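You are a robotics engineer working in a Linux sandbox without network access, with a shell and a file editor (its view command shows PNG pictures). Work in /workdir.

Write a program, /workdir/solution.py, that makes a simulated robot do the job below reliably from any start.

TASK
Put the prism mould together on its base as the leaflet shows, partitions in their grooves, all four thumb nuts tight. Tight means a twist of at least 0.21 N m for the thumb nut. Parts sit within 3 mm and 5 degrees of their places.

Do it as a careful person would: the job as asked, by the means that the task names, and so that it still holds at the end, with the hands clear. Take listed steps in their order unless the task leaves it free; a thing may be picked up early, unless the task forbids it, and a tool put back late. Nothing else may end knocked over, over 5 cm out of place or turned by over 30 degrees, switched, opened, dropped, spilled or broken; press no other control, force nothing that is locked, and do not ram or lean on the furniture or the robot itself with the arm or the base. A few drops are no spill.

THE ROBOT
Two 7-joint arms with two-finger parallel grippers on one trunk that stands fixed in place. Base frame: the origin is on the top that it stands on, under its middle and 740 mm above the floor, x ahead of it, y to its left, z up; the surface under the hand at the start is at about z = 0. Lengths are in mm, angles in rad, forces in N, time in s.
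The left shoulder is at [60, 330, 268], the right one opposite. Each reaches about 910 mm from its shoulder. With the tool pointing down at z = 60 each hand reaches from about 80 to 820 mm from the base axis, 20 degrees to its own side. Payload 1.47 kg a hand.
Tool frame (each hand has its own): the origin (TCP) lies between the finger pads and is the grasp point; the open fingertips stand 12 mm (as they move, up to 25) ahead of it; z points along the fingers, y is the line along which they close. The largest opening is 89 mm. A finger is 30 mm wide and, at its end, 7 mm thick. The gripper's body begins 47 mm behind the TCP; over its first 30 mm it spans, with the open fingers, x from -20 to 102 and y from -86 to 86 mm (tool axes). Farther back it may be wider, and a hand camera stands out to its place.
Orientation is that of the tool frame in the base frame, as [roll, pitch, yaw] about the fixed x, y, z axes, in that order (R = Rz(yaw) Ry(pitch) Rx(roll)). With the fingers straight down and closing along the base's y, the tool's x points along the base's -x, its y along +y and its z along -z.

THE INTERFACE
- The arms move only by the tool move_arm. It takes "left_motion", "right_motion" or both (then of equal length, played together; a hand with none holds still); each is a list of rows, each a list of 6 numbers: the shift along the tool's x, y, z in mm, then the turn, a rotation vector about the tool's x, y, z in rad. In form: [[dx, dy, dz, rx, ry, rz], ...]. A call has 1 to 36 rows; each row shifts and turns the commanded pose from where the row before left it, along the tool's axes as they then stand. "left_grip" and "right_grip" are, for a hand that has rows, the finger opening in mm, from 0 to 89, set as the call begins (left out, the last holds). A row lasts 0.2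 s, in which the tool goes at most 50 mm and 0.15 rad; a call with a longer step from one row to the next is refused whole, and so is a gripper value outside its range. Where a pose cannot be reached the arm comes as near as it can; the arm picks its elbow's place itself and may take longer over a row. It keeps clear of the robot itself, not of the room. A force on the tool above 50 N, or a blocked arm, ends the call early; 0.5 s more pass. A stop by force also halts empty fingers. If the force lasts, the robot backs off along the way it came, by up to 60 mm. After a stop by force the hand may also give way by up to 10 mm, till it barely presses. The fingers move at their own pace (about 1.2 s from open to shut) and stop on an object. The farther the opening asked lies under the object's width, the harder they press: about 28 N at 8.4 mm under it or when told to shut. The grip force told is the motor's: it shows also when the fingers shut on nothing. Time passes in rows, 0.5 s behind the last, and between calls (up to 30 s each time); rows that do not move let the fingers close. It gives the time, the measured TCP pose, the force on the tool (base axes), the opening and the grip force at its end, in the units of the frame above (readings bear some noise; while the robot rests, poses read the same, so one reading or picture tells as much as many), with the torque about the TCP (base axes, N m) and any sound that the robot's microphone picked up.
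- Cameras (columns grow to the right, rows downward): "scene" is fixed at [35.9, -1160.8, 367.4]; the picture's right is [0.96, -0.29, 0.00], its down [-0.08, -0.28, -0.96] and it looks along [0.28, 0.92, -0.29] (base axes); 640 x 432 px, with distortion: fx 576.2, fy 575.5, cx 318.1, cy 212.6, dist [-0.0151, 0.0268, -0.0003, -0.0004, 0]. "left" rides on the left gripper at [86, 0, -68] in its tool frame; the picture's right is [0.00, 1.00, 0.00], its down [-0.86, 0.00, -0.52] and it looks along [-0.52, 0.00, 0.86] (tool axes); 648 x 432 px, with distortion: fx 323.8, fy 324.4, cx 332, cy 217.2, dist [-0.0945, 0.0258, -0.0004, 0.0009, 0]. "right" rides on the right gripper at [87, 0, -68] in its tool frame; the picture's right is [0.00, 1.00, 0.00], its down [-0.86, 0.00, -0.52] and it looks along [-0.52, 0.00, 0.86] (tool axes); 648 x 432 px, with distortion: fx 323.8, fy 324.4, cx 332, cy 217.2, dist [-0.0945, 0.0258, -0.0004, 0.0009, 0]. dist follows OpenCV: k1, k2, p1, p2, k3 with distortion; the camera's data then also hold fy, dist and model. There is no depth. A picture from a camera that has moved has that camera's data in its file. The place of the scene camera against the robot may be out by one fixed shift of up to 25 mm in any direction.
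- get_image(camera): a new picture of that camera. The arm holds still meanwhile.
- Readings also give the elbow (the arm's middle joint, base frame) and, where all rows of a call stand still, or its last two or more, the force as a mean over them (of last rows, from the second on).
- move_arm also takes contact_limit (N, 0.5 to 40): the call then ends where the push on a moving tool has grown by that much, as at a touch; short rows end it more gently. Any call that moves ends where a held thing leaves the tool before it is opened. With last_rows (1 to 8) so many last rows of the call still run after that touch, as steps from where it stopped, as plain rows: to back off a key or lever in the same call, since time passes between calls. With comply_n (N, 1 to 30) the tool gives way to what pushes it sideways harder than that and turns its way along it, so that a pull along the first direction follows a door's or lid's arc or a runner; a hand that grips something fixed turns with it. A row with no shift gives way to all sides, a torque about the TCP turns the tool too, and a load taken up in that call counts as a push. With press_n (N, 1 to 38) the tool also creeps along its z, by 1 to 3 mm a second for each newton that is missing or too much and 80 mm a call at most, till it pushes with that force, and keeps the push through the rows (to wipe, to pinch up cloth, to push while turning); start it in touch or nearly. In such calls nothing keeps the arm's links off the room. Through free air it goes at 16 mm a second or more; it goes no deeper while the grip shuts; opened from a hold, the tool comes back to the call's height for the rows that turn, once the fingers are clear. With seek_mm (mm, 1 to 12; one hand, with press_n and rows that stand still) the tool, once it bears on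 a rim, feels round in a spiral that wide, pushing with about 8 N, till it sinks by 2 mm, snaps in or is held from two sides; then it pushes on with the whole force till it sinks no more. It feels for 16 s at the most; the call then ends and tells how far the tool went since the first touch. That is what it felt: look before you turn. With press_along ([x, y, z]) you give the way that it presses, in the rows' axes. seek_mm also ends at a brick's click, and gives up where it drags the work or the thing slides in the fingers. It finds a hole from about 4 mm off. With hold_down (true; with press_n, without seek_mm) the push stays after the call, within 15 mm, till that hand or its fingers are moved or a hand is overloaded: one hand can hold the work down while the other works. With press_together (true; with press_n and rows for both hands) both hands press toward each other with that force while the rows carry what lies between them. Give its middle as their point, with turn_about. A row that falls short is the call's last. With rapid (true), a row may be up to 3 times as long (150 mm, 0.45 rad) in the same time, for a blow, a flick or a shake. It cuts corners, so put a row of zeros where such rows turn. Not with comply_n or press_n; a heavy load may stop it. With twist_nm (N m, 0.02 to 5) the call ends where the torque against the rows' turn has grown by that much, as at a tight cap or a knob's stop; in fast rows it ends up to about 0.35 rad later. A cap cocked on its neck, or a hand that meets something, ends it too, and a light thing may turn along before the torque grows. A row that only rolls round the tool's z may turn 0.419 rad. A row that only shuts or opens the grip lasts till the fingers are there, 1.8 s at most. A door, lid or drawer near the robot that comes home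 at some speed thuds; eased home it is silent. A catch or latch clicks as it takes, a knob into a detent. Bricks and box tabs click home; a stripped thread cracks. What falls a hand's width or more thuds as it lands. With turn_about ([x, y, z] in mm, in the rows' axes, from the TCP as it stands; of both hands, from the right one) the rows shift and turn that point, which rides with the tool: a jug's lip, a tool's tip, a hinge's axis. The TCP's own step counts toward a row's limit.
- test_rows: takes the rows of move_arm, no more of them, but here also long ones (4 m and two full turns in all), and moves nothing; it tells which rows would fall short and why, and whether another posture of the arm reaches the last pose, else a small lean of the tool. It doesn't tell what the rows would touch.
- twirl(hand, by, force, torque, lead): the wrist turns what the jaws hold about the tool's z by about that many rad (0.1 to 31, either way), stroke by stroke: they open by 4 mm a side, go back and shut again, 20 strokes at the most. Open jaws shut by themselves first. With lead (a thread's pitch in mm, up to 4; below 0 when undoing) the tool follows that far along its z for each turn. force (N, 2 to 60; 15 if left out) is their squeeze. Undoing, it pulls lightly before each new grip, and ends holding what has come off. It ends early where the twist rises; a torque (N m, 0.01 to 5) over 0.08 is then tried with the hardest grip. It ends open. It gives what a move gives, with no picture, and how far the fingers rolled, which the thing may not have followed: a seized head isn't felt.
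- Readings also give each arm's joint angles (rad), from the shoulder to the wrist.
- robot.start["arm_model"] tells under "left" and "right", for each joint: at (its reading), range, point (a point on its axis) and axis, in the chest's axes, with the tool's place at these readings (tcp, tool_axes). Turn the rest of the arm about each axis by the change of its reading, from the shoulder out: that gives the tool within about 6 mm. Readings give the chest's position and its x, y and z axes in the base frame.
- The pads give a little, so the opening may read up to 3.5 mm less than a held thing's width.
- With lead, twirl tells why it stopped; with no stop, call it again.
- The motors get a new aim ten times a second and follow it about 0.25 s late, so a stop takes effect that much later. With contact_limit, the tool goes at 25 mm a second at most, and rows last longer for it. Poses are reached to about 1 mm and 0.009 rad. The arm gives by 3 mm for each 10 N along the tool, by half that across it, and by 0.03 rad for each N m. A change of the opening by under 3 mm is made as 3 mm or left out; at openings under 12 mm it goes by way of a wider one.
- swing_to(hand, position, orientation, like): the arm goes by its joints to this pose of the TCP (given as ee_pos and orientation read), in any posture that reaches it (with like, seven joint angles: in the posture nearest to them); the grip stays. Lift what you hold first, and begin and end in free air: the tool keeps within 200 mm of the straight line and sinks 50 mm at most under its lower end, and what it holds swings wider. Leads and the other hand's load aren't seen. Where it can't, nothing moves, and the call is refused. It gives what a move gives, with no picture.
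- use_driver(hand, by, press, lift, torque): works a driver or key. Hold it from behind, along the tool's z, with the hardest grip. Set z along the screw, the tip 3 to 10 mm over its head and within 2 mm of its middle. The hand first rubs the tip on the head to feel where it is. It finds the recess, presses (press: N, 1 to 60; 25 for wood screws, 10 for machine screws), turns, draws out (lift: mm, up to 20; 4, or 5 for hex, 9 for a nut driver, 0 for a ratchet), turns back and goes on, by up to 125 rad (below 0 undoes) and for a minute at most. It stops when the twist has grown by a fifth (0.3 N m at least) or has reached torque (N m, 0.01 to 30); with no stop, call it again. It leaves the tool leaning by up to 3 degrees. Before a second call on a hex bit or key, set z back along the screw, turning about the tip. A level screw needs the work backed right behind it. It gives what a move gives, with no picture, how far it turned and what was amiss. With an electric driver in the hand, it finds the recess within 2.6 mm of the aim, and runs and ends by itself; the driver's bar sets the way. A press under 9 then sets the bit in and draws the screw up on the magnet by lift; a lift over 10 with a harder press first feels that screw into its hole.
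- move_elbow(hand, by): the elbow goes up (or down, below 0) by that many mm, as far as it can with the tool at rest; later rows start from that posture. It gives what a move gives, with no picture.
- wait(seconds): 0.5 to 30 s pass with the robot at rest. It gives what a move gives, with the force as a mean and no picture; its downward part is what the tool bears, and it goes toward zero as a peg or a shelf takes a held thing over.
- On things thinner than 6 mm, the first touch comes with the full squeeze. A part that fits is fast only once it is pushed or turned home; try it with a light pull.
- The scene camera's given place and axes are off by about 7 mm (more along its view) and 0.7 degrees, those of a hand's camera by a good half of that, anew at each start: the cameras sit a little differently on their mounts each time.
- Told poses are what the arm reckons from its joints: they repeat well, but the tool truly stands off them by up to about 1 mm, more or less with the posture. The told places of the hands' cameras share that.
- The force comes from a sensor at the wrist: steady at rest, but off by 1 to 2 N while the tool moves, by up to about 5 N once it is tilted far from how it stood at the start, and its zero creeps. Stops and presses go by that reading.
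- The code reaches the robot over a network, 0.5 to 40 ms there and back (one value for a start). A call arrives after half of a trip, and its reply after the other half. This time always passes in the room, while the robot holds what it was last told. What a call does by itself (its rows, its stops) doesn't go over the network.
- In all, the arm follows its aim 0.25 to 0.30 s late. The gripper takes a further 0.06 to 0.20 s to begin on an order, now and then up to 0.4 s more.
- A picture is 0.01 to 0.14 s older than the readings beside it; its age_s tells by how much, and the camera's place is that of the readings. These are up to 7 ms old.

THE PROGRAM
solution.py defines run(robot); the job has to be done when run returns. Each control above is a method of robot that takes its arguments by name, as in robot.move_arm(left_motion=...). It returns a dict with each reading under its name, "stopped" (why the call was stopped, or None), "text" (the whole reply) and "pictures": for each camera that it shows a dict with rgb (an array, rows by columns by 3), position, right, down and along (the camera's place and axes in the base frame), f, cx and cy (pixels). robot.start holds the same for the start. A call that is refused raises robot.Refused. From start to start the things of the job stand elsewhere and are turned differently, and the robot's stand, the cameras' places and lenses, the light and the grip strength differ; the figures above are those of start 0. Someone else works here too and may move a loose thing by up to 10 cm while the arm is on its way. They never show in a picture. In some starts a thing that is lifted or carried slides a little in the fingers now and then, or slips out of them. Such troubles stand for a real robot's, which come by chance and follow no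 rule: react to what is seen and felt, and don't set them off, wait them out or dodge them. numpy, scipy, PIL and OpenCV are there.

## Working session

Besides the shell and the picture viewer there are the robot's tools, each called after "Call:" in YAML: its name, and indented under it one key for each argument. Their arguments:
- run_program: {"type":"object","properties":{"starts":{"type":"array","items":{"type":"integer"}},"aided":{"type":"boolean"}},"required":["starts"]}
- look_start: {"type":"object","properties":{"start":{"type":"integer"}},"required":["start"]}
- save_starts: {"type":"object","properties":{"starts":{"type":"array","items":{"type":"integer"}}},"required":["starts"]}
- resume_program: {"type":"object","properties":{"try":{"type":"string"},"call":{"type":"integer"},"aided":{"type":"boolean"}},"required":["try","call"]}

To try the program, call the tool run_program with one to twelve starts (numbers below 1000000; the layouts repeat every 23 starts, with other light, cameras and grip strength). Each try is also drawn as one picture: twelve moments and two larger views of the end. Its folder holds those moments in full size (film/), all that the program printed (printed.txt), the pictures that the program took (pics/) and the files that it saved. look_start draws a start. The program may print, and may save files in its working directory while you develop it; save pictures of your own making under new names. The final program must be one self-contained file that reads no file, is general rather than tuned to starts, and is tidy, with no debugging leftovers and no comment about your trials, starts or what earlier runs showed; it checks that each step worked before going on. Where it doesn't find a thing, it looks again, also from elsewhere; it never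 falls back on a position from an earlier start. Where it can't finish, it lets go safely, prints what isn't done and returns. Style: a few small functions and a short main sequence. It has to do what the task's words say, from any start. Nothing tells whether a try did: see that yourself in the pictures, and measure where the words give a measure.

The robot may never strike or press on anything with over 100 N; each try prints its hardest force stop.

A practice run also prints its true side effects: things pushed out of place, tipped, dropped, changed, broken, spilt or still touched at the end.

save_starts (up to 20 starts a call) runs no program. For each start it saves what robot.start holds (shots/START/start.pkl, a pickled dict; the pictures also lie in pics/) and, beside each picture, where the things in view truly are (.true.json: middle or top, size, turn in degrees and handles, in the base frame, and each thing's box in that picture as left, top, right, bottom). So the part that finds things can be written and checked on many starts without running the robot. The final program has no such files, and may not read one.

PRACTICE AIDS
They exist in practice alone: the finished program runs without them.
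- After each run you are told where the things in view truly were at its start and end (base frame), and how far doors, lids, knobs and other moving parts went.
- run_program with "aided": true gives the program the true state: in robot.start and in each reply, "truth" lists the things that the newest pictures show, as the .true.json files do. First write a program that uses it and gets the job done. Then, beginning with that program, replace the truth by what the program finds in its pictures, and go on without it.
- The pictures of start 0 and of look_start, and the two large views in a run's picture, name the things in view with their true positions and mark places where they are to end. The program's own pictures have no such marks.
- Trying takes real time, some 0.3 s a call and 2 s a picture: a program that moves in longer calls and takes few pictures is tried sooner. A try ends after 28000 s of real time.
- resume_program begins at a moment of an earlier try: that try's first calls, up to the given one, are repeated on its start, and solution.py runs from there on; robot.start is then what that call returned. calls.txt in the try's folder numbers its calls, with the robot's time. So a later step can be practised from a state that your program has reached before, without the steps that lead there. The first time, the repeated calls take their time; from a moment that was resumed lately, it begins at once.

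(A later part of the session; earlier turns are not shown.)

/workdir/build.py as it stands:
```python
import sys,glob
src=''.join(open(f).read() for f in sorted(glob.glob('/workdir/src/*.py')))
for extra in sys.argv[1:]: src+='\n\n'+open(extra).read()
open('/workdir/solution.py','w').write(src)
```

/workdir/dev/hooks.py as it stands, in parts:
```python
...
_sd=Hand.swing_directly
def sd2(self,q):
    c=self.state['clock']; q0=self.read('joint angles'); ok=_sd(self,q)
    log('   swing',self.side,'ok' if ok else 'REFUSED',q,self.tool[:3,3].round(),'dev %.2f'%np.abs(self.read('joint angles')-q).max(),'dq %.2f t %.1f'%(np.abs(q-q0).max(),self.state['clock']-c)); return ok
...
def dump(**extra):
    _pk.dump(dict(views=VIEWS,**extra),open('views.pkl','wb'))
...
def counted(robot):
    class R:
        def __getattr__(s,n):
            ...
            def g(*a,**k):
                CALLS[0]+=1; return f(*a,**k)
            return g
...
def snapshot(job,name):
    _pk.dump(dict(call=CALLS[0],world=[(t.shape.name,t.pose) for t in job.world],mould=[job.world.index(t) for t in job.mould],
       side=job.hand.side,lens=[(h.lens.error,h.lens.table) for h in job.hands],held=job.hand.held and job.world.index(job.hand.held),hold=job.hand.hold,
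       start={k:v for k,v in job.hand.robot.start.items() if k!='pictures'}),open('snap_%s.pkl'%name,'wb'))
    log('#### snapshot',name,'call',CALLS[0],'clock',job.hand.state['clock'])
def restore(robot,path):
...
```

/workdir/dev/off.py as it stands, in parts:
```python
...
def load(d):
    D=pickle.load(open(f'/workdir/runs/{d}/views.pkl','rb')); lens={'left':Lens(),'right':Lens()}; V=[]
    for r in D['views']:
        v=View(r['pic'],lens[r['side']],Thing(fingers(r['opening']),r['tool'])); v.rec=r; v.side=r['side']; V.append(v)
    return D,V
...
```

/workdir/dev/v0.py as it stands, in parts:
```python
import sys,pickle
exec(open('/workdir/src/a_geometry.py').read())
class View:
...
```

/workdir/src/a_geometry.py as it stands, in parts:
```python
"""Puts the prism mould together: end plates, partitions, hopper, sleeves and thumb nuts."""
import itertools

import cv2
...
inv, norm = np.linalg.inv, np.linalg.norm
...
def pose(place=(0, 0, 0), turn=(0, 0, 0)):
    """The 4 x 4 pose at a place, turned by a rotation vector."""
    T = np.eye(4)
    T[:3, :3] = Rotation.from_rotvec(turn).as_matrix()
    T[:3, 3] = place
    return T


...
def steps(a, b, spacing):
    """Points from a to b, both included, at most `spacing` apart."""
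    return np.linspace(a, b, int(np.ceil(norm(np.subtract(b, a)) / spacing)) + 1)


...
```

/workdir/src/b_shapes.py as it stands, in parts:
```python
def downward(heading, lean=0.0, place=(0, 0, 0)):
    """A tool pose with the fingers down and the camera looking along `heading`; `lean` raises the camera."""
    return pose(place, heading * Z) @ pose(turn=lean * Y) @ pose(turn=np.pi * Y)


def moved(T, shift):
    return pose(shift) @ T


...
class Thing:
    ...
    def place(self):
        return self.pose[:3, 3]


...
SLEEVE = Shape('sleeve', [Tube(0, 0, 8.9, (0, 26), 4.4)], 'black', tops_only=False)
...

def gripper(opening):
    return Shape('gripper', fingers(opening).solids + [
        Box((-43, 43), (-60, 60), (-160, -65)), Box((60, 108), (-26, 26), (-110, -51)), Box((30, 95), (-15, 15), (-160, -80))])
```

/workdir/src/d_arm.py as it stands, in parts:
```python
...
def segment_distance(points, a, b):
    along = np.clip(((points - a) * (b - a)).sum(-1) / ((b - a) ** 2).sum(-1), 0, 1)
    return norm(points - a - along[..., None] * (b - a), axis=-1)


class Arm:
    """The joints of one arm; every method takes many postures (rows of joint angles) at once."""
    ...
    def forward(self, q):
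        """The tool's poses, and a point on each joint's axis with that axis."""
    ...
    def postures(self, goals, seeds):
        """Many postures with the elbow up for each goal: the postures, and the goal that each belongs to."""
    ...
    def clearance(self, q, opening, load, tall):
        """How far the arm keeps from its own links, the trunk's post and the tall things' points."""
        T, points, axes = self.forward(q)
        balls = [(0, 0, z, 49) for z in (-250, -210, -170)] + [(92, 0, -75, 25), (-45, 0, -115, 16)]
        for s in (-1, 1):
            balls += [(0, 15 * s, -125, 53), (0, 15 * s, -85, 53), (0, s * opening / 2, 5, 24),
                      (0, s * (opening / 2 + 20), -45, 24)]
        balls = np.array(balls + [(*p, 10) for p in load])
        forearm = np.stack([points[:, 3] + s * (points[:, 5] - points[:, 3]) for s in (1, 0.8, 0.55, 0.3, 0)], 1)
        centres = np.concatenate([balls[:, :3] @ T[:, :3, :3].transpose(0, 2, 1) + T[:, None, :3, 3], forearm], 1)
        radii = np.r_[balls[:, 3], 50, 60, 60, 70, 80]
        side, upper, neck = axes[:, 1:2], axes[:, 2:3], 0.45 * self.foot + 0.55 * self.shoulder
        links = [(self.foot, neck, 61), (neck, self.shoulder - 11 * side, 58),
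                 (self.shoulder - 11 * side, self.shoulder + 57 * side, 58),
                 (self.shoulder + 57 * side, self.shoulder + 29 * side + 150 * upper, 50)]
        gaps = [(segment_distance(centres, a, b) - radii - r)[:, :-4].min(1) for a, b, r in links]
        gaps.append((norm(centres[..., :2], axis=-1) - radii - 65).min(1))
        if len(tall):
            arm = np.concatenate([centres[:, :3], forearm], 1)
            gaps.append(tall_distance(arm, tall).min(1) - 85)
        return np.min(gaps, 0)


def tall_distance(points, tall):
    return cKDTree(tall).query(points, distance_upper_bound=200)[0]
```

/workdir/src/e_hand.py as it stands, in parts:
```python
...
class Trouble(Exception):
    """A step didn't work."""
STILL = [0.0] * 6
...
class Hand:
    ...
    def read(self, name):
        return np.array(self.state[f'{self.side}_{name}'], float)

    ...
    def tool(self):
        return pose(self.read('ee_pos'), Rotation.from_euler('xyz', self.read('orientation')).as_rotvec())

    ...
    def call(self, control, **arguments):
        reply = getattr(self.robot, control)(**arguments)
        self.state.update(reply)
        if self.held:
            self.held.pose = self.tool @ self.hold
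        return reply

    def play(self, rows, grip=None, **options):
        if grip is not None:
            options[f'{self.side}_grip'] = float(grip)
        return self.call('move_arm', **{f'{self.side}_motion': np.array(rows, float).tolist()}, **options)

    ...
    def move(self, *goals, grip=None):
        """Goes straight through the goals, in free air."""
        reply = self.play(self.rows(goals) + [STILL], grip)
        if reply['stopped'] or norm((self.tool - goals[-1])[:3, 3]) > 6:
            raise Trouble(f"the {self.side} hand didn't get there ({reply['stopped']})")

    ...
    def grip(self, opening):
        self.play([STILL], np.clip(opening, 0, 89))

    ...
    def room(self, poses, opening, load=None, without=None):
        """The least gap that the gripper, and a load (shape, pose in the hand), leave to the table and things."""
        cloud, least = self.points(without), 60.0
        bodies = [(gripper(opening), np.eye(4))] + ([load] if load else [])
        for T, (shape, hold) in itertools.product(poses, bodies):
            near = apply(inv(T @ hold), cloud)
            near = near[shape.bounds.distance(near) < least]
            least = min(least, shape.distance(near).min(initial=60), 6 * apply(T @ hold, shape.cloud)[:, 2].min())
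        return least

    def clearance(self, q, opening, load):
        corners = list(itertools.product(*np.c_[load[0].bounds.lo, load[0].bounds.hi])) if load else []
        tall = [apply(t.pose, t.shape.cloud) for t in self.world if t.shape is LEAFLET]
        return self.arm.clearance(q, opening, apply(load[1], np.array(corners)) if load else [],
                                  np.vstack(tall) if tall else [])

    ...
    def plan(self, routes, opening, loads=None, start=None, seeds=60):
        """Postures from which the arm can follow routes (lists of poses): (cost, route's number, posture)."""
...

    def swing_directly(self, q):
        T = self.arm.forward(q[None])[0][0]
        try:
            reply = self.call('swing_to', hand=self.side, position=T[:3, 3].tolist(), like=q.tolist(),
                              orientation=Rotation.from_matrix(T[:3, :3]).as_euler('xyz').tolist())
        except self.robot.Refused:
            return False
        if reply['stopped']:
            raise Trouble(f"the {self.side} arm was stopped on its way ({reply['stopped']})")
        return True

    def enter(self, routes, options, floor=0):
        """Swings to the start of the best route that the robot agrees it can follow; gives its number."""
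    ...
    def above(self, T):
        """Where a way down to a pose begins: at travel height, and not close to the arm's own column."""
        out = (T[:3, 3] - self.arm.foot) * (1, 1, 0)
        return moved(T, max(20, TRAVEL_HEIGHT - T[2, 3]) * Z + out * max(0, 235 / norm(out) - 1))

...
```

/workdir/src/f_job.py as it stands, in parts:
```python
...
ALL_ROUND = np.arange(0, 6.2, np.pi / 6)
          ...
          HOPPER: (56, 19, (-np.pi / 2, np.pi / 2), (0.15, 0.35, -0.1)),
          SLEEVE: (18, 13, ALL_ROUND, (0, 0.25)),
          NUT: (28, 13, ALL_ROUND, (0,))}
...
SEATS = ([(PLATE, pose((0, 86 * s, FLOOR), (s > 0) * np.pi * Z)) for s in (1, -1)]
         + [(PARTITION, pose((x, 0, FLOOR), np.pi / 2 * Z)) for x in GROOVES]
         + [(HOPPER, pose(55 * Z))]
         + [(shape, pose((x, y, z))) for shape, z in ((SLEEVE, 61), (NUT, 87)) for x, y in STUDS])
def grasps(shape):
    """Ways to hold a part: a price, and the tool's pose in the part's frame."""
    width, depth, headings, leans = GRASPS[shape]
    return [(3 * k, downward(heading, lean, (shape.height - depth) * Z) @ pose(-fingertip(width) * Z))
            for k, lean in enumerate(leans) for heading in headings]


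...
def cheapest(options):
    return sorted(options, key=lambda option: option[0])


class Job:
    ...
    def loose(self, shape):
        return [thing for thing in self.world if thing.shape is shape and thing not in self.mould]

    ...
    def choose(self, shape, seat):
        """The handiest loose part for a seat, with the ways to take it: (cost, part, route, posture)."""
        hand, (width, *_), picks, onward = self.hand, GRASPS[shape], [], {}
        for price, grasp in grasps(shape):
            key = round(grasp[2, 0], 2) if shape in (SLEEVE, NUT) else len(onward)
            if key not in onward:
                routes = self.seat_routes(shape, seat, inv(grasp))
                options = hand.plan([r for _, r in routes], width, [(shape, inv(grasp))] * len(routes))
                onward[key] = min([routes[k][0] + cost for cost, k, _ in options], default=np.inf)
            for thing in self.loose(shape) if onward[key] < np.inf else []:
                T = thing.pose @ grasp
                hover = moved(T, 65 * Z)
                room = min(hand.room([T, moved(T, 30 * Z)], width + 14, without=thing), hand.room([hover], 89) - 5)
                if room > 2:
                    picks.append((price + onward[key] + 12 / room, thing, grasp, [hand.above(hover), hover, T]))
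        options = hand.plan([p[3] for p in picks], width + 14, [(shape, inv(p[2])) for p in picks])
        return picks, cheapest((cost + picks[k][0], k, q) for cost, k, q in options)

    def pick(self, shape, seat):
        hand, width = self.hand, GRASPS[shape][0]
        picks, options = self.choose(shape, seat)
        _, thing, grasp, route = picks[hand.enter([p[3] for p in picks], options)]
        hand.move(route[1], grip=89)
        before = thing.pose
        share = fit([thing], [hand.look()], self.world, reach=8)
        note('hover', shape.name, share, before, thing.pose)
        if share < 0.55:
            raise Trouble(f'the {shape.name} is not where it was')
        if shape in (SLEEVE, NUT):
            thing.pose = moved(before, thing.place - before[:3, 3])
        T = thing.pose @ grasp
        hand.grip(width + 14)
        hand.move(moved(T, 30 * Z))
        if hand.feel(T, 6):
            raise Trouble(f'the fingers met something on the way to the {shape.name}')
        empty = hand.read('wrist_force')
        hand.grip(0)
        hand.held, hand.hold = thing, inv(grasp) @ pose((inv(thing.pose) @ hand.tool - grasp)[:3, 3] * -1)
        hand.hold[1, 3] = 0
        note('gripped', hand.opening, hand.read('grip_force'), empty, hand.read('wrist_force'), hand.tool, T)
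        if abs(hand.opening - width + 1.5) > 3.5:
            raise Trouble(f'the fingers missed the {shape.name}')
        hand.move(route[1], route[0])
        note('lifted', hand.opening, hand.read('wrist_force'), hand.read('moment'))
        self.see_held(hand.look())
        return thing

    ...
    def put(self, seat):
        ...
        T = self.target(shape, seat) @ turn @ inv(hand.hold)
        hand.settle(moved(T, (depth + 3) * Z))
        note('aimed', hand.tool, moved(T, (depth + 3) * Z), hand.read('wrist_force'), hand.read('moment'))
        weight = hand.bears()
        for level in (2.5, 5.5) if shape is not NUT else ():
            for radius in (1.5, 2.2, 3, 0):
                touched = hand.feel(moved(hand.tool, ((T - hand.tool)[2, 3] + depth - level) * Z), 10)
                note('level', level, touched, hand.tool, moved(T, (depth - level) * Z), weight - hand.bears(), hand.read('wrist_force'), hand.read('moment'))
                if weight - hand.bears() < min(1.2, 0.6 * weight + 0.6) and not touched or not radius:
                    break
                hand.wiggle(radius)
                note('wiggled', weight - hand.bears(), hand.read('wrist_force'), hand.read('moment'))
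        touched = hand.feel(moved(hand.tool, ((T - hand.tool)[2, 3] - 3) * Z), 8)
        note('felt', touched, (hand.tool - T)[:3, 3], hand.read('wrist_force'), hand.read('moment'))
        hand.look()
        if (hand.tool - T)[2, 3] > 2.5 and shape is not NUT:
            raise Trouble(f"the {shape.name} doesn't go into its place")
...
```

```bash
cd /workdir && cat > t9.py <<'EOF'
exec(open('dev/off.py').read())
st=pickle.load(open('shots/0/start.pkl','rb')); A=Arm(st,'right'); print(A.low,A.high)
def prof(a,b):
    q=steps(np.array(a),np.array(b)+1e-9,.05); T=A.forward(q)[0]; p=T[:,:3,3]
    return 'dev %.0f sink %.0f tilt %.2f clr %.0f'%(segment_distance(p,p[0],p[-1]).max(),min(p[0,2],p[-1,2])-p[:,2].min(),np.arccos(-T[:,2,2]).max(),A.clearance(q,36,[],[]).min())
for q0,q,got,msg,w in pickle.load(open('runs/008_start0/sw.pkl','rb')):
    if np.abs(q[0]-q0).max()>1.5 if q.ndim>1 else np.abs(q-q0).max()>1.5: print(np.array(q0),q,got is not None,prof(q0,q))
print()
print(prof([0.2,-0.2,-0.81,2.4,0.97,0.14,-0.45],[0.61,-0.34,-0.65,2.37,2.91,-1.06,-0.94]))
print(prof([1.77,-0.52,-2.06,1.7,-0.49,1.22,-0.7],[0.2,-0.2,-0.81,2.4,0.97,0.14,-0.45]))
print(prof([1.4,-0.38,-1.69,1.63,0.13,0.76,-1.05],[0.2,-0.2,-0.81,2.4,0.97,0.14,-0.45]))
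print(prof([1.04,-0.63,-2.,1.53,-0.22,1.06,-0.77],[0.2,-0.2,-0.81,2.4,0.97,0.14,-0.45]))
print(prof([1.77,-0.52,-2.06,1.7,-0.49,1.22,-0.7],[1.67,0.53,-2.24,2.4,-2.69,-1.14,-2.41]))
EOF
python3 t9.py
```

```text
[-3.05 -2.02 -3.05 -0.05 -3.05 -1.66 -3.05] [3.05 2.06 3.05 3.16 3.05 3.11 3.05]
[-1.51 -0.27 -0.03  2.04 -0.01  1.37  1.6 ] [-0.44  0.36 -1.76  2.67 -2.54 -0.61  2.71] True dev 232 sink 6 tilt 0.75 clr 98
[-0.27  0.89 -2.17  3.07 -2.21 -0.9   2.09] [-0.03  0.78 -2.13  2.98 -2.02 -0.58 -2.45] True dev 6 sink 3 tilt 0.33 clr 3
[ 0.17  0.89 -2.32  3.1  -2.15 -0.62 -2.36] [-0.54  0.53 -1.78  2.72 -2.28 -0.73 -0.49] True dev 7 sink 3 tilt 0.33 clr 3
[-0.24  0.63 -2.16  2.96 -2.3  -0.74 -0.62] [ 0.1   0.41 -2.47  2.94 -2.23 -0.44 -2.85] True dev 2 sink 0 tilt 0.26 clr -14
[ 0.18  0.58 -2.67  3.08 -2.28 -0.51 -2.92] [-0.65 -0.23 -1.02  2.74  2.51 -0.53  2.47] True dev 242 sink 0 tilt 0.82 clr 1
[-0.86 -0.41 -0.65  2.96  2.43 -0.58  2.71] [-1.74 -0.73 -0.35  2.97 -0.22  0.95 -1.99] True dev 161 sink 0 tilt 0.74 clr 21
[-1.7  -1.03 -0.45  3.09 -0.36  1.15 -1.89] [-1.55 -0.93 -0.32  2.79 -0.33  1.33 -0.32] True dev 6 sink 0 tilt 0.09 clr -24
[-1.5  -1.24 -0.3   2.9  -0.34  1.54 -0.24] [-0.8   0.56 -1.53  2.59 -2.33 -0.86 -0.36] True dev 184 sink 19 tilt 0.51 clr -69
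[-0.44  0.54 -1.95  2.87 -2.41 -0.79 -0.44] [-1.85 -0.42 -0.12  2.97 -0.17  0.76  2.16] True dev 87 sink 65 tilt 0.20 clr 5
[-1.84 -0.65 -0.12  3.11 -0.19  0.85  2.18] [ 0.26  0.17 -2.57  2.6  -2.76 -0.74 -2.73] True dev 143 sink 9 tilt 0.41 clr 40
[ 0.19  0.4  -2.66  2.81 -2.66 -0.8  -2.98] [-0.39  0.56 -1.88  2.77 -2.25 -0.68  2.31] True dev 12 sink 0 tilt 0.16 clr 10
[-0.08  1.02 -2.41  3.   -2.43 -1.04  2.18] [ 0.14  0.42 -2.35  2.42 -2.85 -1.08  0.38] True dev 11 sink 0 tilt 0.09 clr -3
[ 0.04  0.89 -2.55  2.72 -2.73 -1.26 -0.06] [ 0.2  -0.07 -1.9   2.62  2.74 -0.58  1.74] True dev 452 sink 0 tilt 1.65 clr 1
[ 0.14 -0.07 -1.83  2.62  2.72 -0.58  1.76] [-1.83 -0.73 -0.24  2.99 -0.15  0.93 -1.65] True dev 173 sink 19 tilt 0.76 clr 46
[-1.77 -0.95 -0.34  3.08 -0.27  1.06 -1.57] [-0.1   0.89 -2.37  2.6  -2.49 -1.12  2.2 ] True dev 162 sink 76 tilt 0.35 clr 3
[-0.16  1.2  -2.58  2.8  -2.52 -1.32  1.94] [-1.11  0.03 -1.13  2.61 -2.84 -0.56 -2.08] True dev 89 sink 6 tilt 0.32 clr -16
[-1.07  0.03 -1.17  2.62 -2.83 -0.56 -2.09] [-1.21 -0.43 -0.61  2.46  2.88 -1.02 -2.2 ] True dev 403 sink 0 tilt 1.52 clr 90
[-0.9  -0.91 -0.55  2.73  2.69 -1.23 -1.68] [-0.47  0.7  -1.77  2.71 -2.23 -0.79 -1.68] True dev 392 sink 3 tilt 1.45 clr 10
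[-0.15  0.69 -2.1   2.94 -2.33 -0.73 -1.67] [-0.14  0.18 -2.19  2.73 -2.56 -0.51 -0.11] True dev 4 sink 0 tilt 0.14 clr -5
[-0.17  0.51 -2.42  3.01 -2.33 -0.67 -0.62] [-0.99 -0.49 -0.8   2.44  2.83 -1.06  0.13] True dev 331 sink 0 tilt 1.27 clr 7

dev 32 sink 8 tilt 0.93 clr 104
dev 110 sink 0 tilt 0.86 clr 230
dev 8 sink 0 tilt 0.96 clr 230
dev 128 sink 0 tilt 0.95 clr 230
dev 189 sink 2 tilt 1.10 clr 80
```

```bash
cd /workdir && cat > dev/run_t.py <<'EOF'
def run(robot):
    job=restore(counted(robot),'/workdir/runs/014_start5/snap_8.pkl'); h=job.hand
    th=min(job.loose(SLEEVE),key=lambda t:norm(t.place[:2]-h.tool[:2,3])); h.held=th; h.hold=inv(grasps(SLEEVE)[0][1]); h.play([STILL])
    h.move(moved(h.tool,(-150,0,150)))
    rng=np.random.default_rng(1); out=[]
    while len(out)<130:
        q0=h.read('joint angles')
        G=pose(turn=np.r_[rng.normal(0,.3,2),0])@downward(rng.uniform(0,6.28)); G[:3,3]=rng.uniform((230,-700,300),(430,-350,400))
        Q,_=h.arm.postures([G],40)
        if not len(Q): continue
        Q=Q[(h.clearance(Q,18,h.load)>30)&(np.abs(Q[:,0])<2)]
        if not len(Q): continue
        o=np.argsort(np.abs(Q-q0).sum(1)); q=Q[o[int(len(o)*rng.uniform(0,.7)**2)]]; T=h.arm.forward(q[None])[0][0]; c=h.state['clock']
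        try:
            h.call('swing_to',hand='right',position=T[:3,3].tolist(),like=q.tolist(),orientation=Rotation.from_matrix(T[:3,:3]).as_euler('xyz').tolist()); r=h.read('joint angles')
        except robot.Refused as e: r=None
        out.append((q0,q,r,h.state['clock']-c,h.opening))
    _pk.dump(out,open('sw.pkl','wb')); print(sum(o[2] is None for o in out),h.opening)
EOF
python3 build.py dev/hooks.py dev/run_t.py
```

```text
(no output)
```

Call:
resume_program:
  try: "014_start5"
  call: 254

```text
start 5: the program ran to its end; ended at 742 s after 133 calls; force stops 0; side effects: pm spacer2 is still touched; picture: runs/016_start5/film.png
truly, at the start (base frame, mm): grooved end plate middle [161.0, -52.0, 20.0], turned -89.0 degrees; grooved end plate middle [231.0, 1.0, 20.0], turned 77.0 degrees; mould partition middle [390.0, 72.0, 20.0], turned -90.0 degrees; mould partition middle [454.0, 27.0, 20.0], turned -93.0 degrees; mould partition middle [362.0, -15.0, 20.0], turned -83.0 degrees; mould partition middle [382.0, -64.0, 20.0], turned -95.0 degrees; filling hopper middle [332.0, -518.0, 13.0], turned -91.0 degrees; spacer sleeve middle [475.0, -503.0, 13.0], turned -93.0 degrees; spacer sleeve middle [467.0, -558.0, 13.0], turned -105.0 degrees; spacer sleeve middle [546.0, -593.0, 13.0], turned -64.0 degrees; spacer sleeve middle [567.0, -495.0, 13.0], turned -96.0 degrees; thumb nut middle [140.0, -432.0, 8.0], turned -98.0 degrees; thumb nut middle [160.0, -512.0, 8.0], turned -76.0 degrees; thumb nut middle [132.0, -583.0, 8.0], turned -97.0 degrees; thumb nut middle [68.0, -542.0, 8.0], turned -53.0 degrees; leaflet middle [579.0, -250.0, 133.0], turned -90.0 degrees
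truly, at the end (base frame, mm): grooved end plate middle [396.0, -270.0, 35.0], turned 90.0 degrees; grooved end plate middle [224.0, -270.0, 35.0], turned -90.0 degrees; mould partition middle [310.0, -196.0, 35.0], turned -90.0 degrees; mould partition middle [310.0, -246.0, 35.0], turned 90.0 degrees; mould partition middle [309.0, -346.0, 35.0], turned 90.0 degrees; mould partition middle [310.0, -295.0, 35.0], turned -90.0 degrees; filling hopper middle [310.0, -271.0, 68.0], turned -90.0 degrees; spacer sleeve middle [475.0, -503.0, 13.0], turned -93.0 degrees; spacer sleeve middle [224.0, -173.0, 74.0], turned -104.0 degrees; spacer sleeve middle [274.0, -570.0, 365.0], turned 127.0 degrees; spacer sleeve middle [567.0, -495.0, 13.0], turned -96.0 degrees; thumb nut middle [140.0, -432.0, 8.0], turned -98.0 degrees; thumb nut middle [160.0, -512.0, 8.0], turned -76.0 degrees; thumb nut middle [132.0, -583.0, 8.0], turned -97.0 degrees; thumb nut middle [68.0, -542.0, 8.0], turned -53.0 degrees; tie bolt middle [360.0, 393.0, 98.0], turned -90.0 degrees
3 17.9
```

```bash
cd /workdir && cat > t9.py <<'EOF'
exec(open('dev/off.py').read())
st=pickle.load(open('shots/5/start.pkl','rb')); A=Arm(st,'right')
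def prof(a,b):
    q=steps(np.array(a),np.array(b)+1e-9,.05); T=A.forward(q)[0]; p=T[:,:3,3]; z=T[:,:3,2]; up=T[:,2,:3]
    ang=lambda u,v:np.arccos(np.clip(u@v,-1,1))
    return [segment_distance(p,p[0],p[-1]).max(),min(p[0,2],p[-1,2])-p[:,2].min(),np.arccos(-T[:,2,2]).max(),ang(up,up[0]).max(),ang(up[-1],up[0]),(ang(up,up[0]).max()-ang(up[-1],up[0])),np.minimum(ang(up,up[0]),ang(up,up[-1])).max(),np.abs(b-a).max()]
R=[(r is not None,*prof(a,b),t,(np.abs(r-b).max() if r is not None else 0)) for a,b,r,t,w in pickle.load(open('runs/016_start5/sw.pkl','rb'))]
R=np.array(R); print('ok dev sink tilt tip_from_start tip_end excess min_both dq t devq')
print(R[R[:,0]==0][np.argsort(R[R[:,0]==0][:,6])][:22]); print(R[R[:,0]==1][np.argsort(-R[R[:,0]==1][:,6])][:16])
EOF
python3 t9.py
```

```text
ok dev sink tilt tip_from_start tip_end excess min_both dq t devq
[[  0.   182.39 136.12   0.5    0.84   0.54   0.3    0.39   1.67   0.     0.  ]
 [  0.   223.8  216.65   0.81   0.75   0.35   0.41   0.75   2.66   0.     0.  ]
 [  0.   387.47   4.4    1.47   1.67   0.8    0.88   1.07   3.49   0.     0.  ]]
[[ 1.   14.87  0.    0.67  1.04  0.47  0.57  0.78  4.06  5.5   0.01]
 [ 1.   21.91  0.    0.38  0.62  0.18  0.44  0.62  4.17  5.5   0.01]
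 [ 1.    5.79  0.56  0.3   0.48  0.06  0.41  0.42  4.56  6.    0.01]
 [ 1.    3.45  0.    0.63  0.9   0.56  0.34  0.9   3.99  5.2   0.05]
 [ 1.   39.28 37.93  0.57  0.83  0.52  0.31  0.7   1.61  3.9   0.02]
 [ 1.   10.04  0.    0.49  0.66  0.47  0.19  0.65  3.06  4.2   0.06]
 [ 1.   25.59 23.12  0.63  0.44  0.26  0.17  0.2   2.54  3.7   0.07]
 [ 1.   16.98  1.85  0.57  0.37  0.21  0.16  0.31  1.95  2.9   0.01]
 [ 1.   67.06 43.68  0.82  1.26  1.1   0.16  1.06  2.2   3.6   0.11]
 [ 1.   83.66 32.3   0.83  0.71  0.55  0.16  0.67  2.54  4.2   0.1 ]
 [ 1.   16.83  1.09  0.32  0.31  0.15  0.15  0.31  4.38  5.7   0.04]
 [ 1.    9.    0.    0.46  0.67  0.53  0.14  0.49  3.51  4.7   0.12]
 [ 1.    2.67  0.    0.4   0.28  0.15  0.13  0.28  3.24  4.4   0.01]
 [ 1.   38.12  0.    0.6   1.02  0.9   0.12  0.89  4.16  5.5   0.03]
 [ 1.   11.65  0.51  0.56  0.6   0.48  0.12  0.44  2.39  3.6   0.03]
 [ 1.   34.56  0.    0.72  0.42  0.31  0.11  0.38  1.46  2.7   0.01]]
```

```bash
cd /workdir && cat >> t9.py <<'EOF'
S=pickle.load(open('runs/016_start5/sw.pkl','rb'))
print('flips')
for a,b,r,t,w in S:
    if (a[5]>0)!=(b[5]>0) or r is None: print(a,b,r is not None,np.array(prof(a,b)),'%.1f'%t)
print('max tilt accepted',np.sort(R[R[:,0]==1][:,3])[-6:],'max dev',np.sort(R[R[:,0]==1][:,1])[-6:],'max sink',np.sort(R[R[:,0]==1][:,2])[-6:])
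EOF
python3 t9.py | sed -n '/flips/,$p'
```

```text
flips
[-0.25 -0.12 -0.35  1.84 -0.14  1.91 -2.03] [-0.03 -0.13 -0.22  1.78  2.71 -1.58 -2.2 ] False [387.47   4.4    1.47   1.67   0.8    0.88   1.07   3.49] 0.0
[-1.4  -0.28  0.2   2.05  0.23  1.55  1.06] [ 1.23  1.39 -2.46  2.21  0.92  1.71  2.19] False [223.8  216.65   0.81   0.75   0.35   0.41   0.75   2.66] 0.0
[ 0.27 -0.69 -1.08  2.22 -0.3   0.92  2.1 ] [ 0.81  0.98 -2.47  2.14  0.89  1.81  2.68] False [182.39 136.12   0.5    0.84   0.54   0.3    0.39   1.67] 0.0
max tilt accepted [0.74 0.74 0.81 0.82 0.82 0.83] max dev [ 67.06  67.63  70.03  72.2   83.66 114.34] max sink [ 8.32 23.12 27.69 32.3  37.93 43.68]
```

```bash
cd /workdir && cat > dev/run_t.py <<'EOF'
def run(robot):
    job=restore(counted(robot),'/workdir/runs/014_start5/snap_8.pkl'); h=job.hand
    th=min(job.loose(SLEEVE),key=lambda t:norm(t.place[:2]-h.tool[:2,3])); h.held=th; h.hold=inv(grasps(SLEEVE)[0][1]); h.play([STILL])
    def sw(q):
        T=h.arm.forward(q[None])[0][0]; c=h.state['clock']; q0=h.read('joint angles')
        try:
            h.call('swing_to',hand='right',position=T[:3,3].tolist(),like=q.tolist(),orientation=Rotation.from_matrix(T[:3,:3]).as_euler('xyz').tolist()); r='ok dev %.2f t %.1f'%(np.abs(h.read('joint angles')-q).max(),h.state['clock']-c)
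        except robot.Refused as e: r='REFUSED'
        print(q,T[:3,3].round(),'tilt %.2f dq %.2f'%(np.arccos(-T[2,2]),np.abs(q-q0).max()),r); return r!='REFUSED'
    def leg(b,depth=0):
        a=h.read('joint angles')
        if sw(b): return True
        if depth==3: return False
        return leg((a+b)/2,depth+1) and leg(b,depth+1)
    h.move(moved(h.tool,(-60,-40,40)))
    a=h.read('joint angles'); w=np.array([0.2,-0.2,-0.81,2.4,0.97,0.14,-0.45]); g=np.array([0.61,-0.34,-0.65,2.37,2.91,-1.06,-0.94])
    for b in (w,g,w,a): print('leg',leg(b))
EOF
python3 build.py dev/hooks.py dev/run_t.py
```

```text
(no output)
```

Call:
resume_program:
  try: "014_start5"
  call: 254

```text
start 5: the program ran to its end; ended at 360 s after 19 calls; force stops 0; side effects: pm spacer2 is still touched; picture: runs/017_start5/film.png
truly, at the start (base frame, mm): grooved end plate middle [161.0, -52.0, 20.0], turned -89.0 degrees; grooved end plate middle [231.0, 1.0, 20.0], turned 77.0 degrees; mould partition middle [390.0, 72.0, 20.0], turned -90.0 degrees; mould partition middle [454.0, 27.0, 20.0], turned -93.0 degrees; mould partition middle [362.0, -15.0, 20.0], turned -83.0 degrees; mould partition middle [382.0, -64.0, 20.0], turned -95.0 degrees; filling hopper middle [332.0, -518.0, 13.0], turned -91.0 degrees; spacer sleeve middle [475.0, -503.0, 13.0], turned -93.0 degrees; spacer sleeve middle [467.0, -558.0, 13.0], turned -105.0 degrees; spacer sleeve middle [546.0, -593.0, 13.0], turned -64.0 degrees; spacer sleeve middle [567.0, -495.0, 13.0], turned -96.0 degrees; thumb nut middle [140.0, -432.0, 8.0], turned -98.0 degrees; thumb nut middle [160.0, -512.0, 8.0], turned -76.0 degrees; thumb nut middle [132.0, -583.0, 8.0], turned -97.0 degrees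; thumb nut middle [68.0, -542.0, 8.0], turned -53.0 degrees; leaflet middle [579.0, -250.0, 133.0], turned -90.0 degrees
truly, at the end (base frame, mm): grooved end plate middle [396.0, -270.0, 35.0], turned 90.0 degrees; grooved end plate middle [224.0, -270.0, 35.0], turned -90.0 degrees; mould partition middle [310.0, -196.0, 35.0], turned -90.0 degrees; mould partition middle [310.0, -246.0, 35.0], turned 90.0 degrees; mould partition middle [309.0, -346.0, 35.0], turned 90.0 degrees; mould partition middle [310.0, -295.0, 35.0], turned -90.0 degrees; filling hopper middle [310.0, -271.0, 68.0], turned -90.0 degrees; spacer sleeve middle [475.0, -503.0, 13.0], turned -93.0 degrees; spacer sleeve middle [224.0, -173.0, 74.0], turned -104.0 degrees; spacer sleeve middle [487.0, -633.0, 226.0], turned -64.0 degrees; spacer sleeve middle [567.0, -495.0, 13.0], turned -96.0 degrees; thumb nut middle [140.0, -432.0, 8.0], turned -98.0 degrees; thumb nut middle [160.0, -512.0, 8.0], turned -76.0 degrees; thumb nut middle [132.0, -583.0, 8.0], turned -97.0 degrees; thumb nut middle [68.0, -542.0, 8.0], turned -53.0 degrees; tie bolt middle [360.0, 393.0, 98.0], turned -90.0 degrees
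[ 0.2  -0.2  -0.81  2.4   0.97  0.14 -0.45] [ 484. -659.  258.] tilt 0.84 dq 1.37 REFUSED
[ 0.83 -0.3  -1.35  2.08  0.28  0.7  -0.66] [ 546. -582.  304.] tilt 0.65 dq 0.69 ok dev 0.02 t 1.8
[ 0.2  -0.2  -0.81  2.4   0.97  0.14 -0.45] [ 484. -659.  258.] tilt 0.84 dq 0.67 ok dev 0.02 t 1.7
leg True
[ 0.61 -0.34 -0.65  2.37  2.91 -1.06 -0.94] [ 290. -380.  209.] tilt 0.00 dq 1.95 REFUSED
[ 0.4  -0.27 -0.72  2.39  1.93 -0.46 -0.69] [ 425. -618.  244.] tilt 0.79 dq 0.98 REFUSED
[ 0.29 -0.24 -0.76  2.39  1.45 -0.16 -0.56] [ 471. -659.  272.] tilt 0.93 dq 0.49 ok dev 0.09 t 1.4
[ 0.4  -0.27 -0.72  2.39  1.93 -0.46 -0.69] [ 425. -618.  244.] tilt 0.79 dq 0.57 ok dev 0.02 t 1.4
[ 0.61 -0.34 -0.65  2.37  2.91 -1.06 -0.94] [ 290. -380.  209.] tilt 0.00 dq 0.99 ok dev 0.01 t 1.9
leg True
[ 0.2  -0.2  -0.81  2.4   0.97  0.14 -0.45] [ 484. -659.  258.] tilt 0.84 dq 1.94 REFUSED
[ 0.41 -0.27 -0.73  2.39  1.94 -0.46 -0.69] [ 425. -616.  243.] tilt 0.78 dq 0.97 ok dev 0.02 t 1.9
[ 0.2  -0.2  -0.81  2.4   0.97  0.14 -0.45] [ 484. -659.  258.] tilt 0.84 dq 0.98 REFUSED
[ 0.3  -0.24 -0.77  2.39  1.46 -0.16 -0.58] [ 471. -658.  272.] tilt 0.93 dq 0.49 ok dev 0.04 t 1.4
[ 0.2  -0.2  -0.81  2.4   0.97  0.14 -0.45] [ 484. -659.  258.] tilt 0.84 dq 0.53 ok dev 0.01 t 1.3
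leg True
[ 1.46 -0.4  -1.89  1.77 -0.4   1.26 -0.86] [ 485. -633.  250.] tilt 0.00 dq 1.37 REFUSED
[ 0.82 -0.3  -1.35  2.08  0.28  0.7  -0.66] [ 546. -582.  304.] tilt 0.65 dq 0.69 ok dev 0.02 t 1.8
[ 1.46 -0.4  -1.89  1.77 -0.4   1.26 -0.86] [ 485. -633.  250.] tilt 0.00 dq 0.70 ok dev 0.04 t 1.7
leg True
```

```bash
cd /workdir && python3 - <<'EOF'
p='src/e_hand.py'; s=open(p).read()
s=s.replace('''    def swing_directly(self, q):
        T = self.arm.forward(q[None])[0][0]
''','''    def swing_directly(self, q, halvings=3):
        """A swing that tips a load much is refused; it is then made in shorter legs."""
        T, halfway = self.arm.forward(q[None])[0][0], (q + self.read('joint angles')) / 2
''')
s=s.replace('''        except self.robot.Refused:
            return False
''','''        except self.robot.Refused:
            return halvings > 0 and all(self.swing_directly(leg, halvings - 1) for leg in (halfway, q))
''')
open(p,'w').write(s)
p='dev/hooks.py'; s=open(p).read()
s=s.replace("def sd2(self,q):","def sd2(self,q,*a):").replace("ok=_sd(self,q)","ok=_sd(self,q,*a)")
open(p,'w').write(s)
EOF
cat > dev/run_t.py <<'EOF'
def run(robot):
    job=restore(counted(robot),'/workdir/runs/014_start5/snap_8.pkl'); t=_tm.time()
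    try:
        for k,(shape,seat) in list(enumerate(SEATS))[8:12]:
            snapshot(job,str(k))
            job.pick(shape,seat); job.put(seat); print(shape.name,'%.0f'%(_tm.time()-t),end='; ')
        snapshot(job,'nut')
    except Trouble as e: print('TROUBLE',e)
    finally: dump()
EOF
python3 build.py dev/hooks.py dev/run_t.py
```

```text
(no output)
```

Call:
resume_program:
  try: "014_start5"
  call: 243

```text
start 5: the program ran to its end; ended at 419 s after 69 calls; force stops 0; side effects: none; picture: runs/018_start5/film.png
truly, at the start (base frame, mm): grooved end plate middle [161.0, -52.0, 20.0], turned -89.0 degrees; grooved end plate middle [231.0, 1.0, 20.0], turned 77.0 degrees; mould partition middle [390.0, 72.0, 20.0], turned -90.0 degrees; mould partition middle [454.0, 27.0, 20.0], turned -93.0 degrees; mould partition middle [362.0, -15.0, 20.0], turned -83.0 degrees; mould partition middle [382.0, -64.0, 20.0], turned -95.0 degrees; filling hopper middle [332.0, -518.0, 13.0], turned -91.0 degrees; spacer sleeve middle [475.0, -503.0, 13.0], turned -93.0 degrees; spacer sleeve middle [467.0, -558.0, 13.0], turned -105.0 degrees; spacer sleeve middle [546.0, -593.0, 13.0], turned -64.0 degrees; spacer sleeve middle [567.0, -495.0, 13.0], turned -96.0 degrees; thumb nut middle [140.0, -432.0, 8.0], turned -98.0 degrees; thumb nut middle [160.0, -512.0, 8.0], turned -76.0 degrees; thumb nut middle [132.0, -583.0, 8.0], turned -97.0 degrees; thumb nut middle [68.0, -542.0, 8.0], turned -53.0 degrees; leaflet middle [579.0, -250.0, 133.0], turned -90.0 degrees
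truly, at the end (base frame, mm): grooved end plate middle [396.0, -270.0, 35.0], turned 90.0 degrees; grooved end plate middle [224.0, -270.0, 35.0], turned -90.0 degrees; mould partition middle [310.0, -196.0, 35.0], turned -90.0 degrees; mould partition middle [310.0, -246.0, 35.0], turned 90.0 degrees; mould partition middle [309.0, -346.0, 35.0], turned 90.0 degrees; mould partition middle [310.0, -295.0, 35.0], turned -90.0 degrees; filling hopper middle [310.0, -271.0, 68.0], turned -90.0 degrees; spacer sleeve middle [397.0, -366.0, 74.0], turned -37.0 degrees; spacer sleeve middle [224.0, -173.0, 74.0], turned -104.0 degrees; spacer sleeve middle [224.0, -366.0, 74.0], turned -34.0 degrees; spacer sleeve middle [567.0, -495.0, 13.0], turned -96.0 degrees; thumb nut middle [140.0, -432.0, 8.0], turned -98.0 degrees; thumb nut middle [160.0, -512.0, 8.0], turned -76.0 degrees; thumb nut middle [132.0, -583.0, 8.0], turned -97.0 degrees; thumb nut middle [68.0, -542.0, 8.0], turned -53.0 degrees; mould base middle [310.0, -270.0, 51.0], turned -90.0 degrees
sleeve 85; sleeve 154; TROUBLE the right arm finds no way there
```

```bash
cd /workdir && cat runs/018_start5/log.txt | cut -c1-150 | grep -v -e gripped -e lifted -e "level 5.5"
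```

```text
#### snapshot 8 call 244 clock 326.6
   swing right ok [ 1.45 -0.34 -1.54  1.73 -0.33  1.46 -0.55] [ 517. -469.  319.] dev 0.02 dq 1.12 t 4.2
   swing right ok [ 1.77 -0.52 -2.06  1.7  -0.49  1.22 -0.7 ] [ 547. -592.  209.] dev 0.05 dq 0.54 t 1.5
[v0 c249] hover sleeve 0.87 D[-0.93 -0.6  -0.12] r[-0.   0.1  0. ]
[v1 c255] held 0.71 D[-0.39  0.13  0.15] r[-0.  0. -0.] 0.13
   swing right ok [ 1.09 -0.4  -1.48  2.04  0.1   0.73  0.49] [ 573. -537.  296.] dev 0.01 dq 1.17 t 5.3
   swing right ok [ 0.45 -0.25 -0.95  2.39  0.72  0.21  1.66] [ 526. -597.  262.] dev 0.01 dq 1.17 t 2.2
   swing right ok [ 0.45 -0.25 -0.95  2.39  0.72  0.21  1.66] [ 526. -597.  262.] dev 0.01 dq 2.33 t 7.5
   swing right ok [ 0.62 -0.34 -0.96  2.4   1.19 -0.14  1.89] [ 532. -597.  294.] dev 0.05 dq 0.48 t 1.7
   swing right ok [ 0.7  -0.38 -0.95  2.4   1.41 -0.31  2.03] [ 515. -590.  289.] dev 0.02 dq 0.26 t 1.1
   swing right ok [ 0.79 -0.43 -0.95  2.4   1.67 -0.48  2.13] [ 486. -572.  267.] dev 0.06 dq 0.25 t 1.1
   swing right ok [ 0.79 -0.43 -0.95  2.4   1.67 -0.48  2.13] [ 486. -572.  267.] dev 0.06 dq 0.52 t 2.2
   swing right ok [ 0.79 -0.43 -0.95  2.4   1.67 -0.48  2.13] [ 486. -572.  267.] dev 0.06 dq 0.96 t 3.9
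   swing right ok [ 1.13 -0.6  -0.94  2.41  2.62 -1.17  2.6 ] [ 289. -380.  211.] dev 0.07 dq 0.92 t 2.0
   swing right ok [ 1.13 -0.6  -0.94  2.41  2.62 -1.17  2.6 ] [ 289. -380.  211.] dev 0.07 dq 1.91 t 5.9
[v2 c268] held 0.67 D[0.36 0.21 0.17] r[-0.  0. -0.] 0.34
[v2 c268] mould 0.95 D[ 0.38 -0.13 -0.69] r[-0.  -0.1 -0.5]
[v2 c269] aimed D[-0.13  0.18 -0.4 ] r[ 1.6 -0.4  2.7] [-0.2  0.1  1. ] [ 0.   -0.04  0.01]
[v2 c270] level 2.50 False D[-0.19 -0.13  0.6 ] r[ 1.6 -0.4  2.7] 0.10 [-0.3  0.4  1.1] [-0.06 -0.04  0.02]
[v2 c271] wiggled 0.40 [-1.  -0.4  1.4] [-0.07 -0.04  0.01]
[v2 c272] level 2.50 False D[-0.1  -0.18 -0.1 ] r[1.6 1.6 2.7] 0.10 [-0.5 -0.5  1.1] [-0.06 -0.02  0.01]
[v2 c273] wiggled -0.40 [-0.7 -0.8  0.6] [-0.05 -0.01  0.  ]
[v2 c274] level 2.50 False D[-0.33 -0.17  0.2 ] r[1.6 1.6 2.7] -0.40 [-0.8 -1.1  0.6] [-0.02 -0.02  0.01]
[v2 c276] felt True [ 0.41 -0.1   0.3 ] [-0.2  0.6  1.7] [-0.04 -0.03  0.01]
[v4 c281] mould 0.95 D[0.17 0.12 0.25] r[ 0.  -0.1  0.4]
[v4 c281] placed 0.89 D[ 0.36  0.15 -0.01] r[-0.1  0.   0. ]
#### snapshot 9 call 282 clock 378.2
   swing right ok [ 1.04 -0.34 -1.09  2.04  1.74 -0.44  1.93] [ 580. -563.  391.] dev 0.07 dq 0.94 t 2.7
   swing right ok [ 0.98 -0.2  -1.32  2.14 -0.23  1.06  1.88] [ 474. -503.  210.] dev 0.07 dq 2.03 t 3.0
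[v5 c287] hover sleeve 0.91 D[ 0.3   1.03 -0.06] r[ 0.2 -0.2  0.1]
[v6 c293] held 0.49 D[-0.85  0.09 -0.01] r[-0.  -0.1 -0. ] 0.09
   swing right ok [ 0.75 -0.6  -0.76  2.49 -0.44  1.15  1.32] [ 396. -366.  210.] dev 0.05 dq 0.53 t 1.7
[v7 c297] held 0.60 D[-0.36  0.17  0.05] r[-0.   0.2 -0. ] 0.26
[v7 c297] mould 0.87 D[0.72 0.8  0.07] r[-0.  -0.1 -0.1]
[v7 c299] aimed D[ 0.05 -0.04 -0.18] r[-4.2  1.   0.7] [-0.1  0.2  0.6] [-0.03 -0.02  0.01]
[v7 c300] level 2.50 False D[ 0.42 -0.29 -0.48] r[-4.2  1.   0.7] 0.30 [-0.2  0.   0.9] [ 0.   -0.03  0.01]
[v7 c301] wiggled 0.30 [0.  0.4 0.9] [-0.06  0.    0.01]
[v7 c302] level 2.50 False D[ 0.22 -0.52  0.42] r[-4.2  1.   0.7] 0.20 [-0.3  0.5  0.8] [-0.08 -0.05  0.01]
[v7 c304] wiggled 0.20 [-0.5  1.   0.8] [0.02 0.01 0.01]
[v7 c306] felt True [0.14 0.23 0.32] [-0.9  0.7  2.2] [-0.08 -0.06  0.01]
[v9 c311] mould 0.90 D[-0.03  0.13  0.16] r[-0.1 -0.1  0.3]
[v9 c311] placed 0.82 D[0.32 0.1  0.  ] r[-0.  0. -0.]
#### snapshot 10 call 312 clock 419.0
```

```bash
cd /workdir && python3 - <<'EOF'
p='src/a_geometry.py'; s=open(p).read()
s=s.replace("import itertools\n","import functools\nimport itertools\n")
open(p,'w').write(s)
p='src/b_shapes.py'; s=open(p).read()
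s=s.replace("def gripper(opening):","@functools.cache\ndef gripper(opening):")
open(p,'w').write(s)
p='src/e_hand.py'; s=open(p).read()
s=s.replace("[(gripper(opening), np.eye(4))]","[(gripper(round(opening)), np.eye(4))]")
open(p,'w').write(s)
p='src/d_arm.py'; s=open(p).read()
s=s.replace("""            arm = np.concatenate([centres[:, :3], forearm], 1)
            gaps.append(tall_distance(arm, tall).min(1) - 85)
""","""            arm = [0, 1, 2, -5, -4, -3, -2, -1]
            gaps.append((cKDTree(tall).query(centres[:, arm], distance_upper_bound=200)[0] - radii[arm] - 10).min(1))
""")
s=s[:s.index("\n\ndef tall_distance")]
open(p,'w').write(s)
p='src/f_job.py'; s=open(p).read()
s=s.replace("SLEEVE: (18, 13, ALL_ROUND, (0, 0.25)),","SLEEVE: (18, 13, ALL_ROUND, (0, 0.25, -0.25, -0.45, 0.5)),")
s=s.replace("min(1.2, 0.6 * weight + 0.6)","1.2")
s=s.replace("room = min(hand.room([T, moved(T, 30 * Z)], width + 14, without=thing), hand.room([hover], 89) - 5)","room = hand.room([T, moved(T, 30 * Z), hover, hand.above(hover)], width + 14, without=thing)")
s=s.replace("""        options = hand.plan([p[3] for p in picks], width + 14, [(shape, inv(p[2])) for p in picks])
        return picks, cheapest((cost + picks[k][0], k, q) for cost, k, q in options)
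""","""        picks = cheapest(picks)
        for first in range(0, len(picks), 20):
            batch = picks[first:first + 20]
            options = hand.plan([p[3] for p in batch], width + 14, [(shape, inv(p[2])) for p in batch])
            if options:
                return batch, cheapest((cost + batch[k][0], k, q) for cost, k, q in options)
        raise Trouble(f'no {shape.name} can be reached')
""")
s=s.replace("hand.move(route[1], grip=89)","hand.move(route[1], grip=width + 14)").replace("        hand.grip(width + 14)\n","")
s=s.replace("        _, thing, grasp, route = picks[hand.enter(","        hand.grip(width + 14)\n        _, thing, grasp, route = picks[hand.enter(")
open(p,'w').write(s)
EOF
cat > dev/run_t.py <<'EOF'
def run(robot):
    job=restore(counted(robot),'/workdir/runs/018_start5/snap_10.pkl'); t=_tm.time()
    try:
        job.pick(*SEATS[10]); job.put(SEATS[10][1]); snapshot(job,'nut')
        job.pick(*SEATS[14]); job.put(SEATS[14][1]); snapshot(job,'onstud')
    except Trouble as e: print('TROUBLE',e)
    finally: dump()
EOF
python3 build.py dev/hooks.py dev/run_t.py; python3 -c "import solution"; tail -2 runs/018_start5/calls.txt
```

```text
307 417.7 s get_image
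308 419.0 s move_arm
```

Call:
resume_program:
  try: "018_start5"
  call: 312

```text
refused: call: 1 to 308 in that try
```

```bash
cd /workdir && cat runs/019_start5/log.txt | cut -c1-150 | grep -v -e "level 5.5" -e swing
```

```text
cat: runs/019_start5/log.txt: No such file or directory
```

```bash
cd /workdir && sed -i 's/CALLS\[0\]+=1; return f(\*a,\*\*k)/r=f(*a,**k); CALLS[0]+=1; return r/' dev/hooks.py && python3 - <<'EOF'
import pickle
p='runs/018_start5/snap_10.pkl'; S=pickle.load(open(p,'rb')); S['call']=308; pickle.dump(S,open(p,'wb'))
EOF
python3 build.py dev/hooks.py dev/run_t.py
```

```text
(no output)
```

Call:
resume_program:
  try: "018_start5"
  call: 308

```text
start 5: the program ran to its end; ended at 480 s after 52 calls; force stops 0; side effects: pm nut2 is still touched; picture: runs/019_start5/film.png
truly, at the start (base frame, mm): grooved end plate middle [161.0, -52.0, 20.0], turned -89.0 degrees; grooved end plate middle [231.0, 1.0, 20.0], turned 77.0 degrees; mould partition middle [390.0, 72.0, 20.0], turned -90.0 degrees; mould partition middle [454.0, 27.0, 20.0], turned -93.0 degrees; mould partition middle [362.0, -15.0, 20.0], turned -83.0 degrees; mould partition middle [382.0, -64.0, 20.0], turned -95.0 degrees; filling hopper middle [332.0, -518.0, 13.0], turned -91.0 degrees; spacer sleeve middle [475.0, -503.0, 13.0], turned -93.0 degrees; spacer sleeve middle [467.0, -558.0, 13.0], turned -105.0 degrees; spacer sleeve middle [546.0, -593.0, 13.0], turned -64.0 degrees; spacer sleeve middle [567.0, -495.0, 13.0], turned -96.0 degrees; thumb nut middle [140.0, -432.0, 8.0], turned -98.0 degrees; thumb nut middle [160.0, -512.0, 8.0], turned -76.0 degrees; thumb nut middle [132.0, -583.0, 8.0], turned -97.0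 degrees; thumb nut middle [68.0, -542.0, 8.0], turned -53.0 degrees; leaflet middle [579.0, -250.0, 133.0], turned -90.0 degrees
truly, at the end (base frame, mm): grooved end plate middle [396.0, -270.0, 35.0], turned 90.0 degrees; grooved end plate middle [224.0, -270.0, 35.0], turned -90.0 degrees; mould partition middle [310.0, -196.0, 35.0], turned -90.0 degrees; mould partition middle [310.0, -246.0, 35.0], turned 90.0 degrees; mould partition middle [309.0, -346.0, 35.0], turned 90.0 degrees; mould partition middle [310.0, -295.0, 35.0], turned -90.0 degrees; filling hopper middle [310.0, -271.0, 68.0], turned -90.0 degrees; spacer sleeve middle [397.0, -366.0, 74.0], turned -37.0 degrees; spacer sleeve middle [224.0, -173.0, 74.0], turned -104.0 degrees; spacer sleeve middle [224.0, -366.0, 74.0], turned -34.0 degrees; spacer sleeve middle [396.0, -174.0, 74.0], turned 53.0 degrees; thumb nut middle [140.0, -432.0, 8.0], turned -98.0 degrees; thumb nut middle [160.0, -512.0, 8.0], turned -76.0 degrees; thumb nut middle [396.0, -174.0, 102.0], turned -10.0 degrees; thumb nut middle [68.0, -542.0, 8.0], turned -53.0 degrees; mould base middle [310.0, -270.0, 51.0], turned -90.0 degrees
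```

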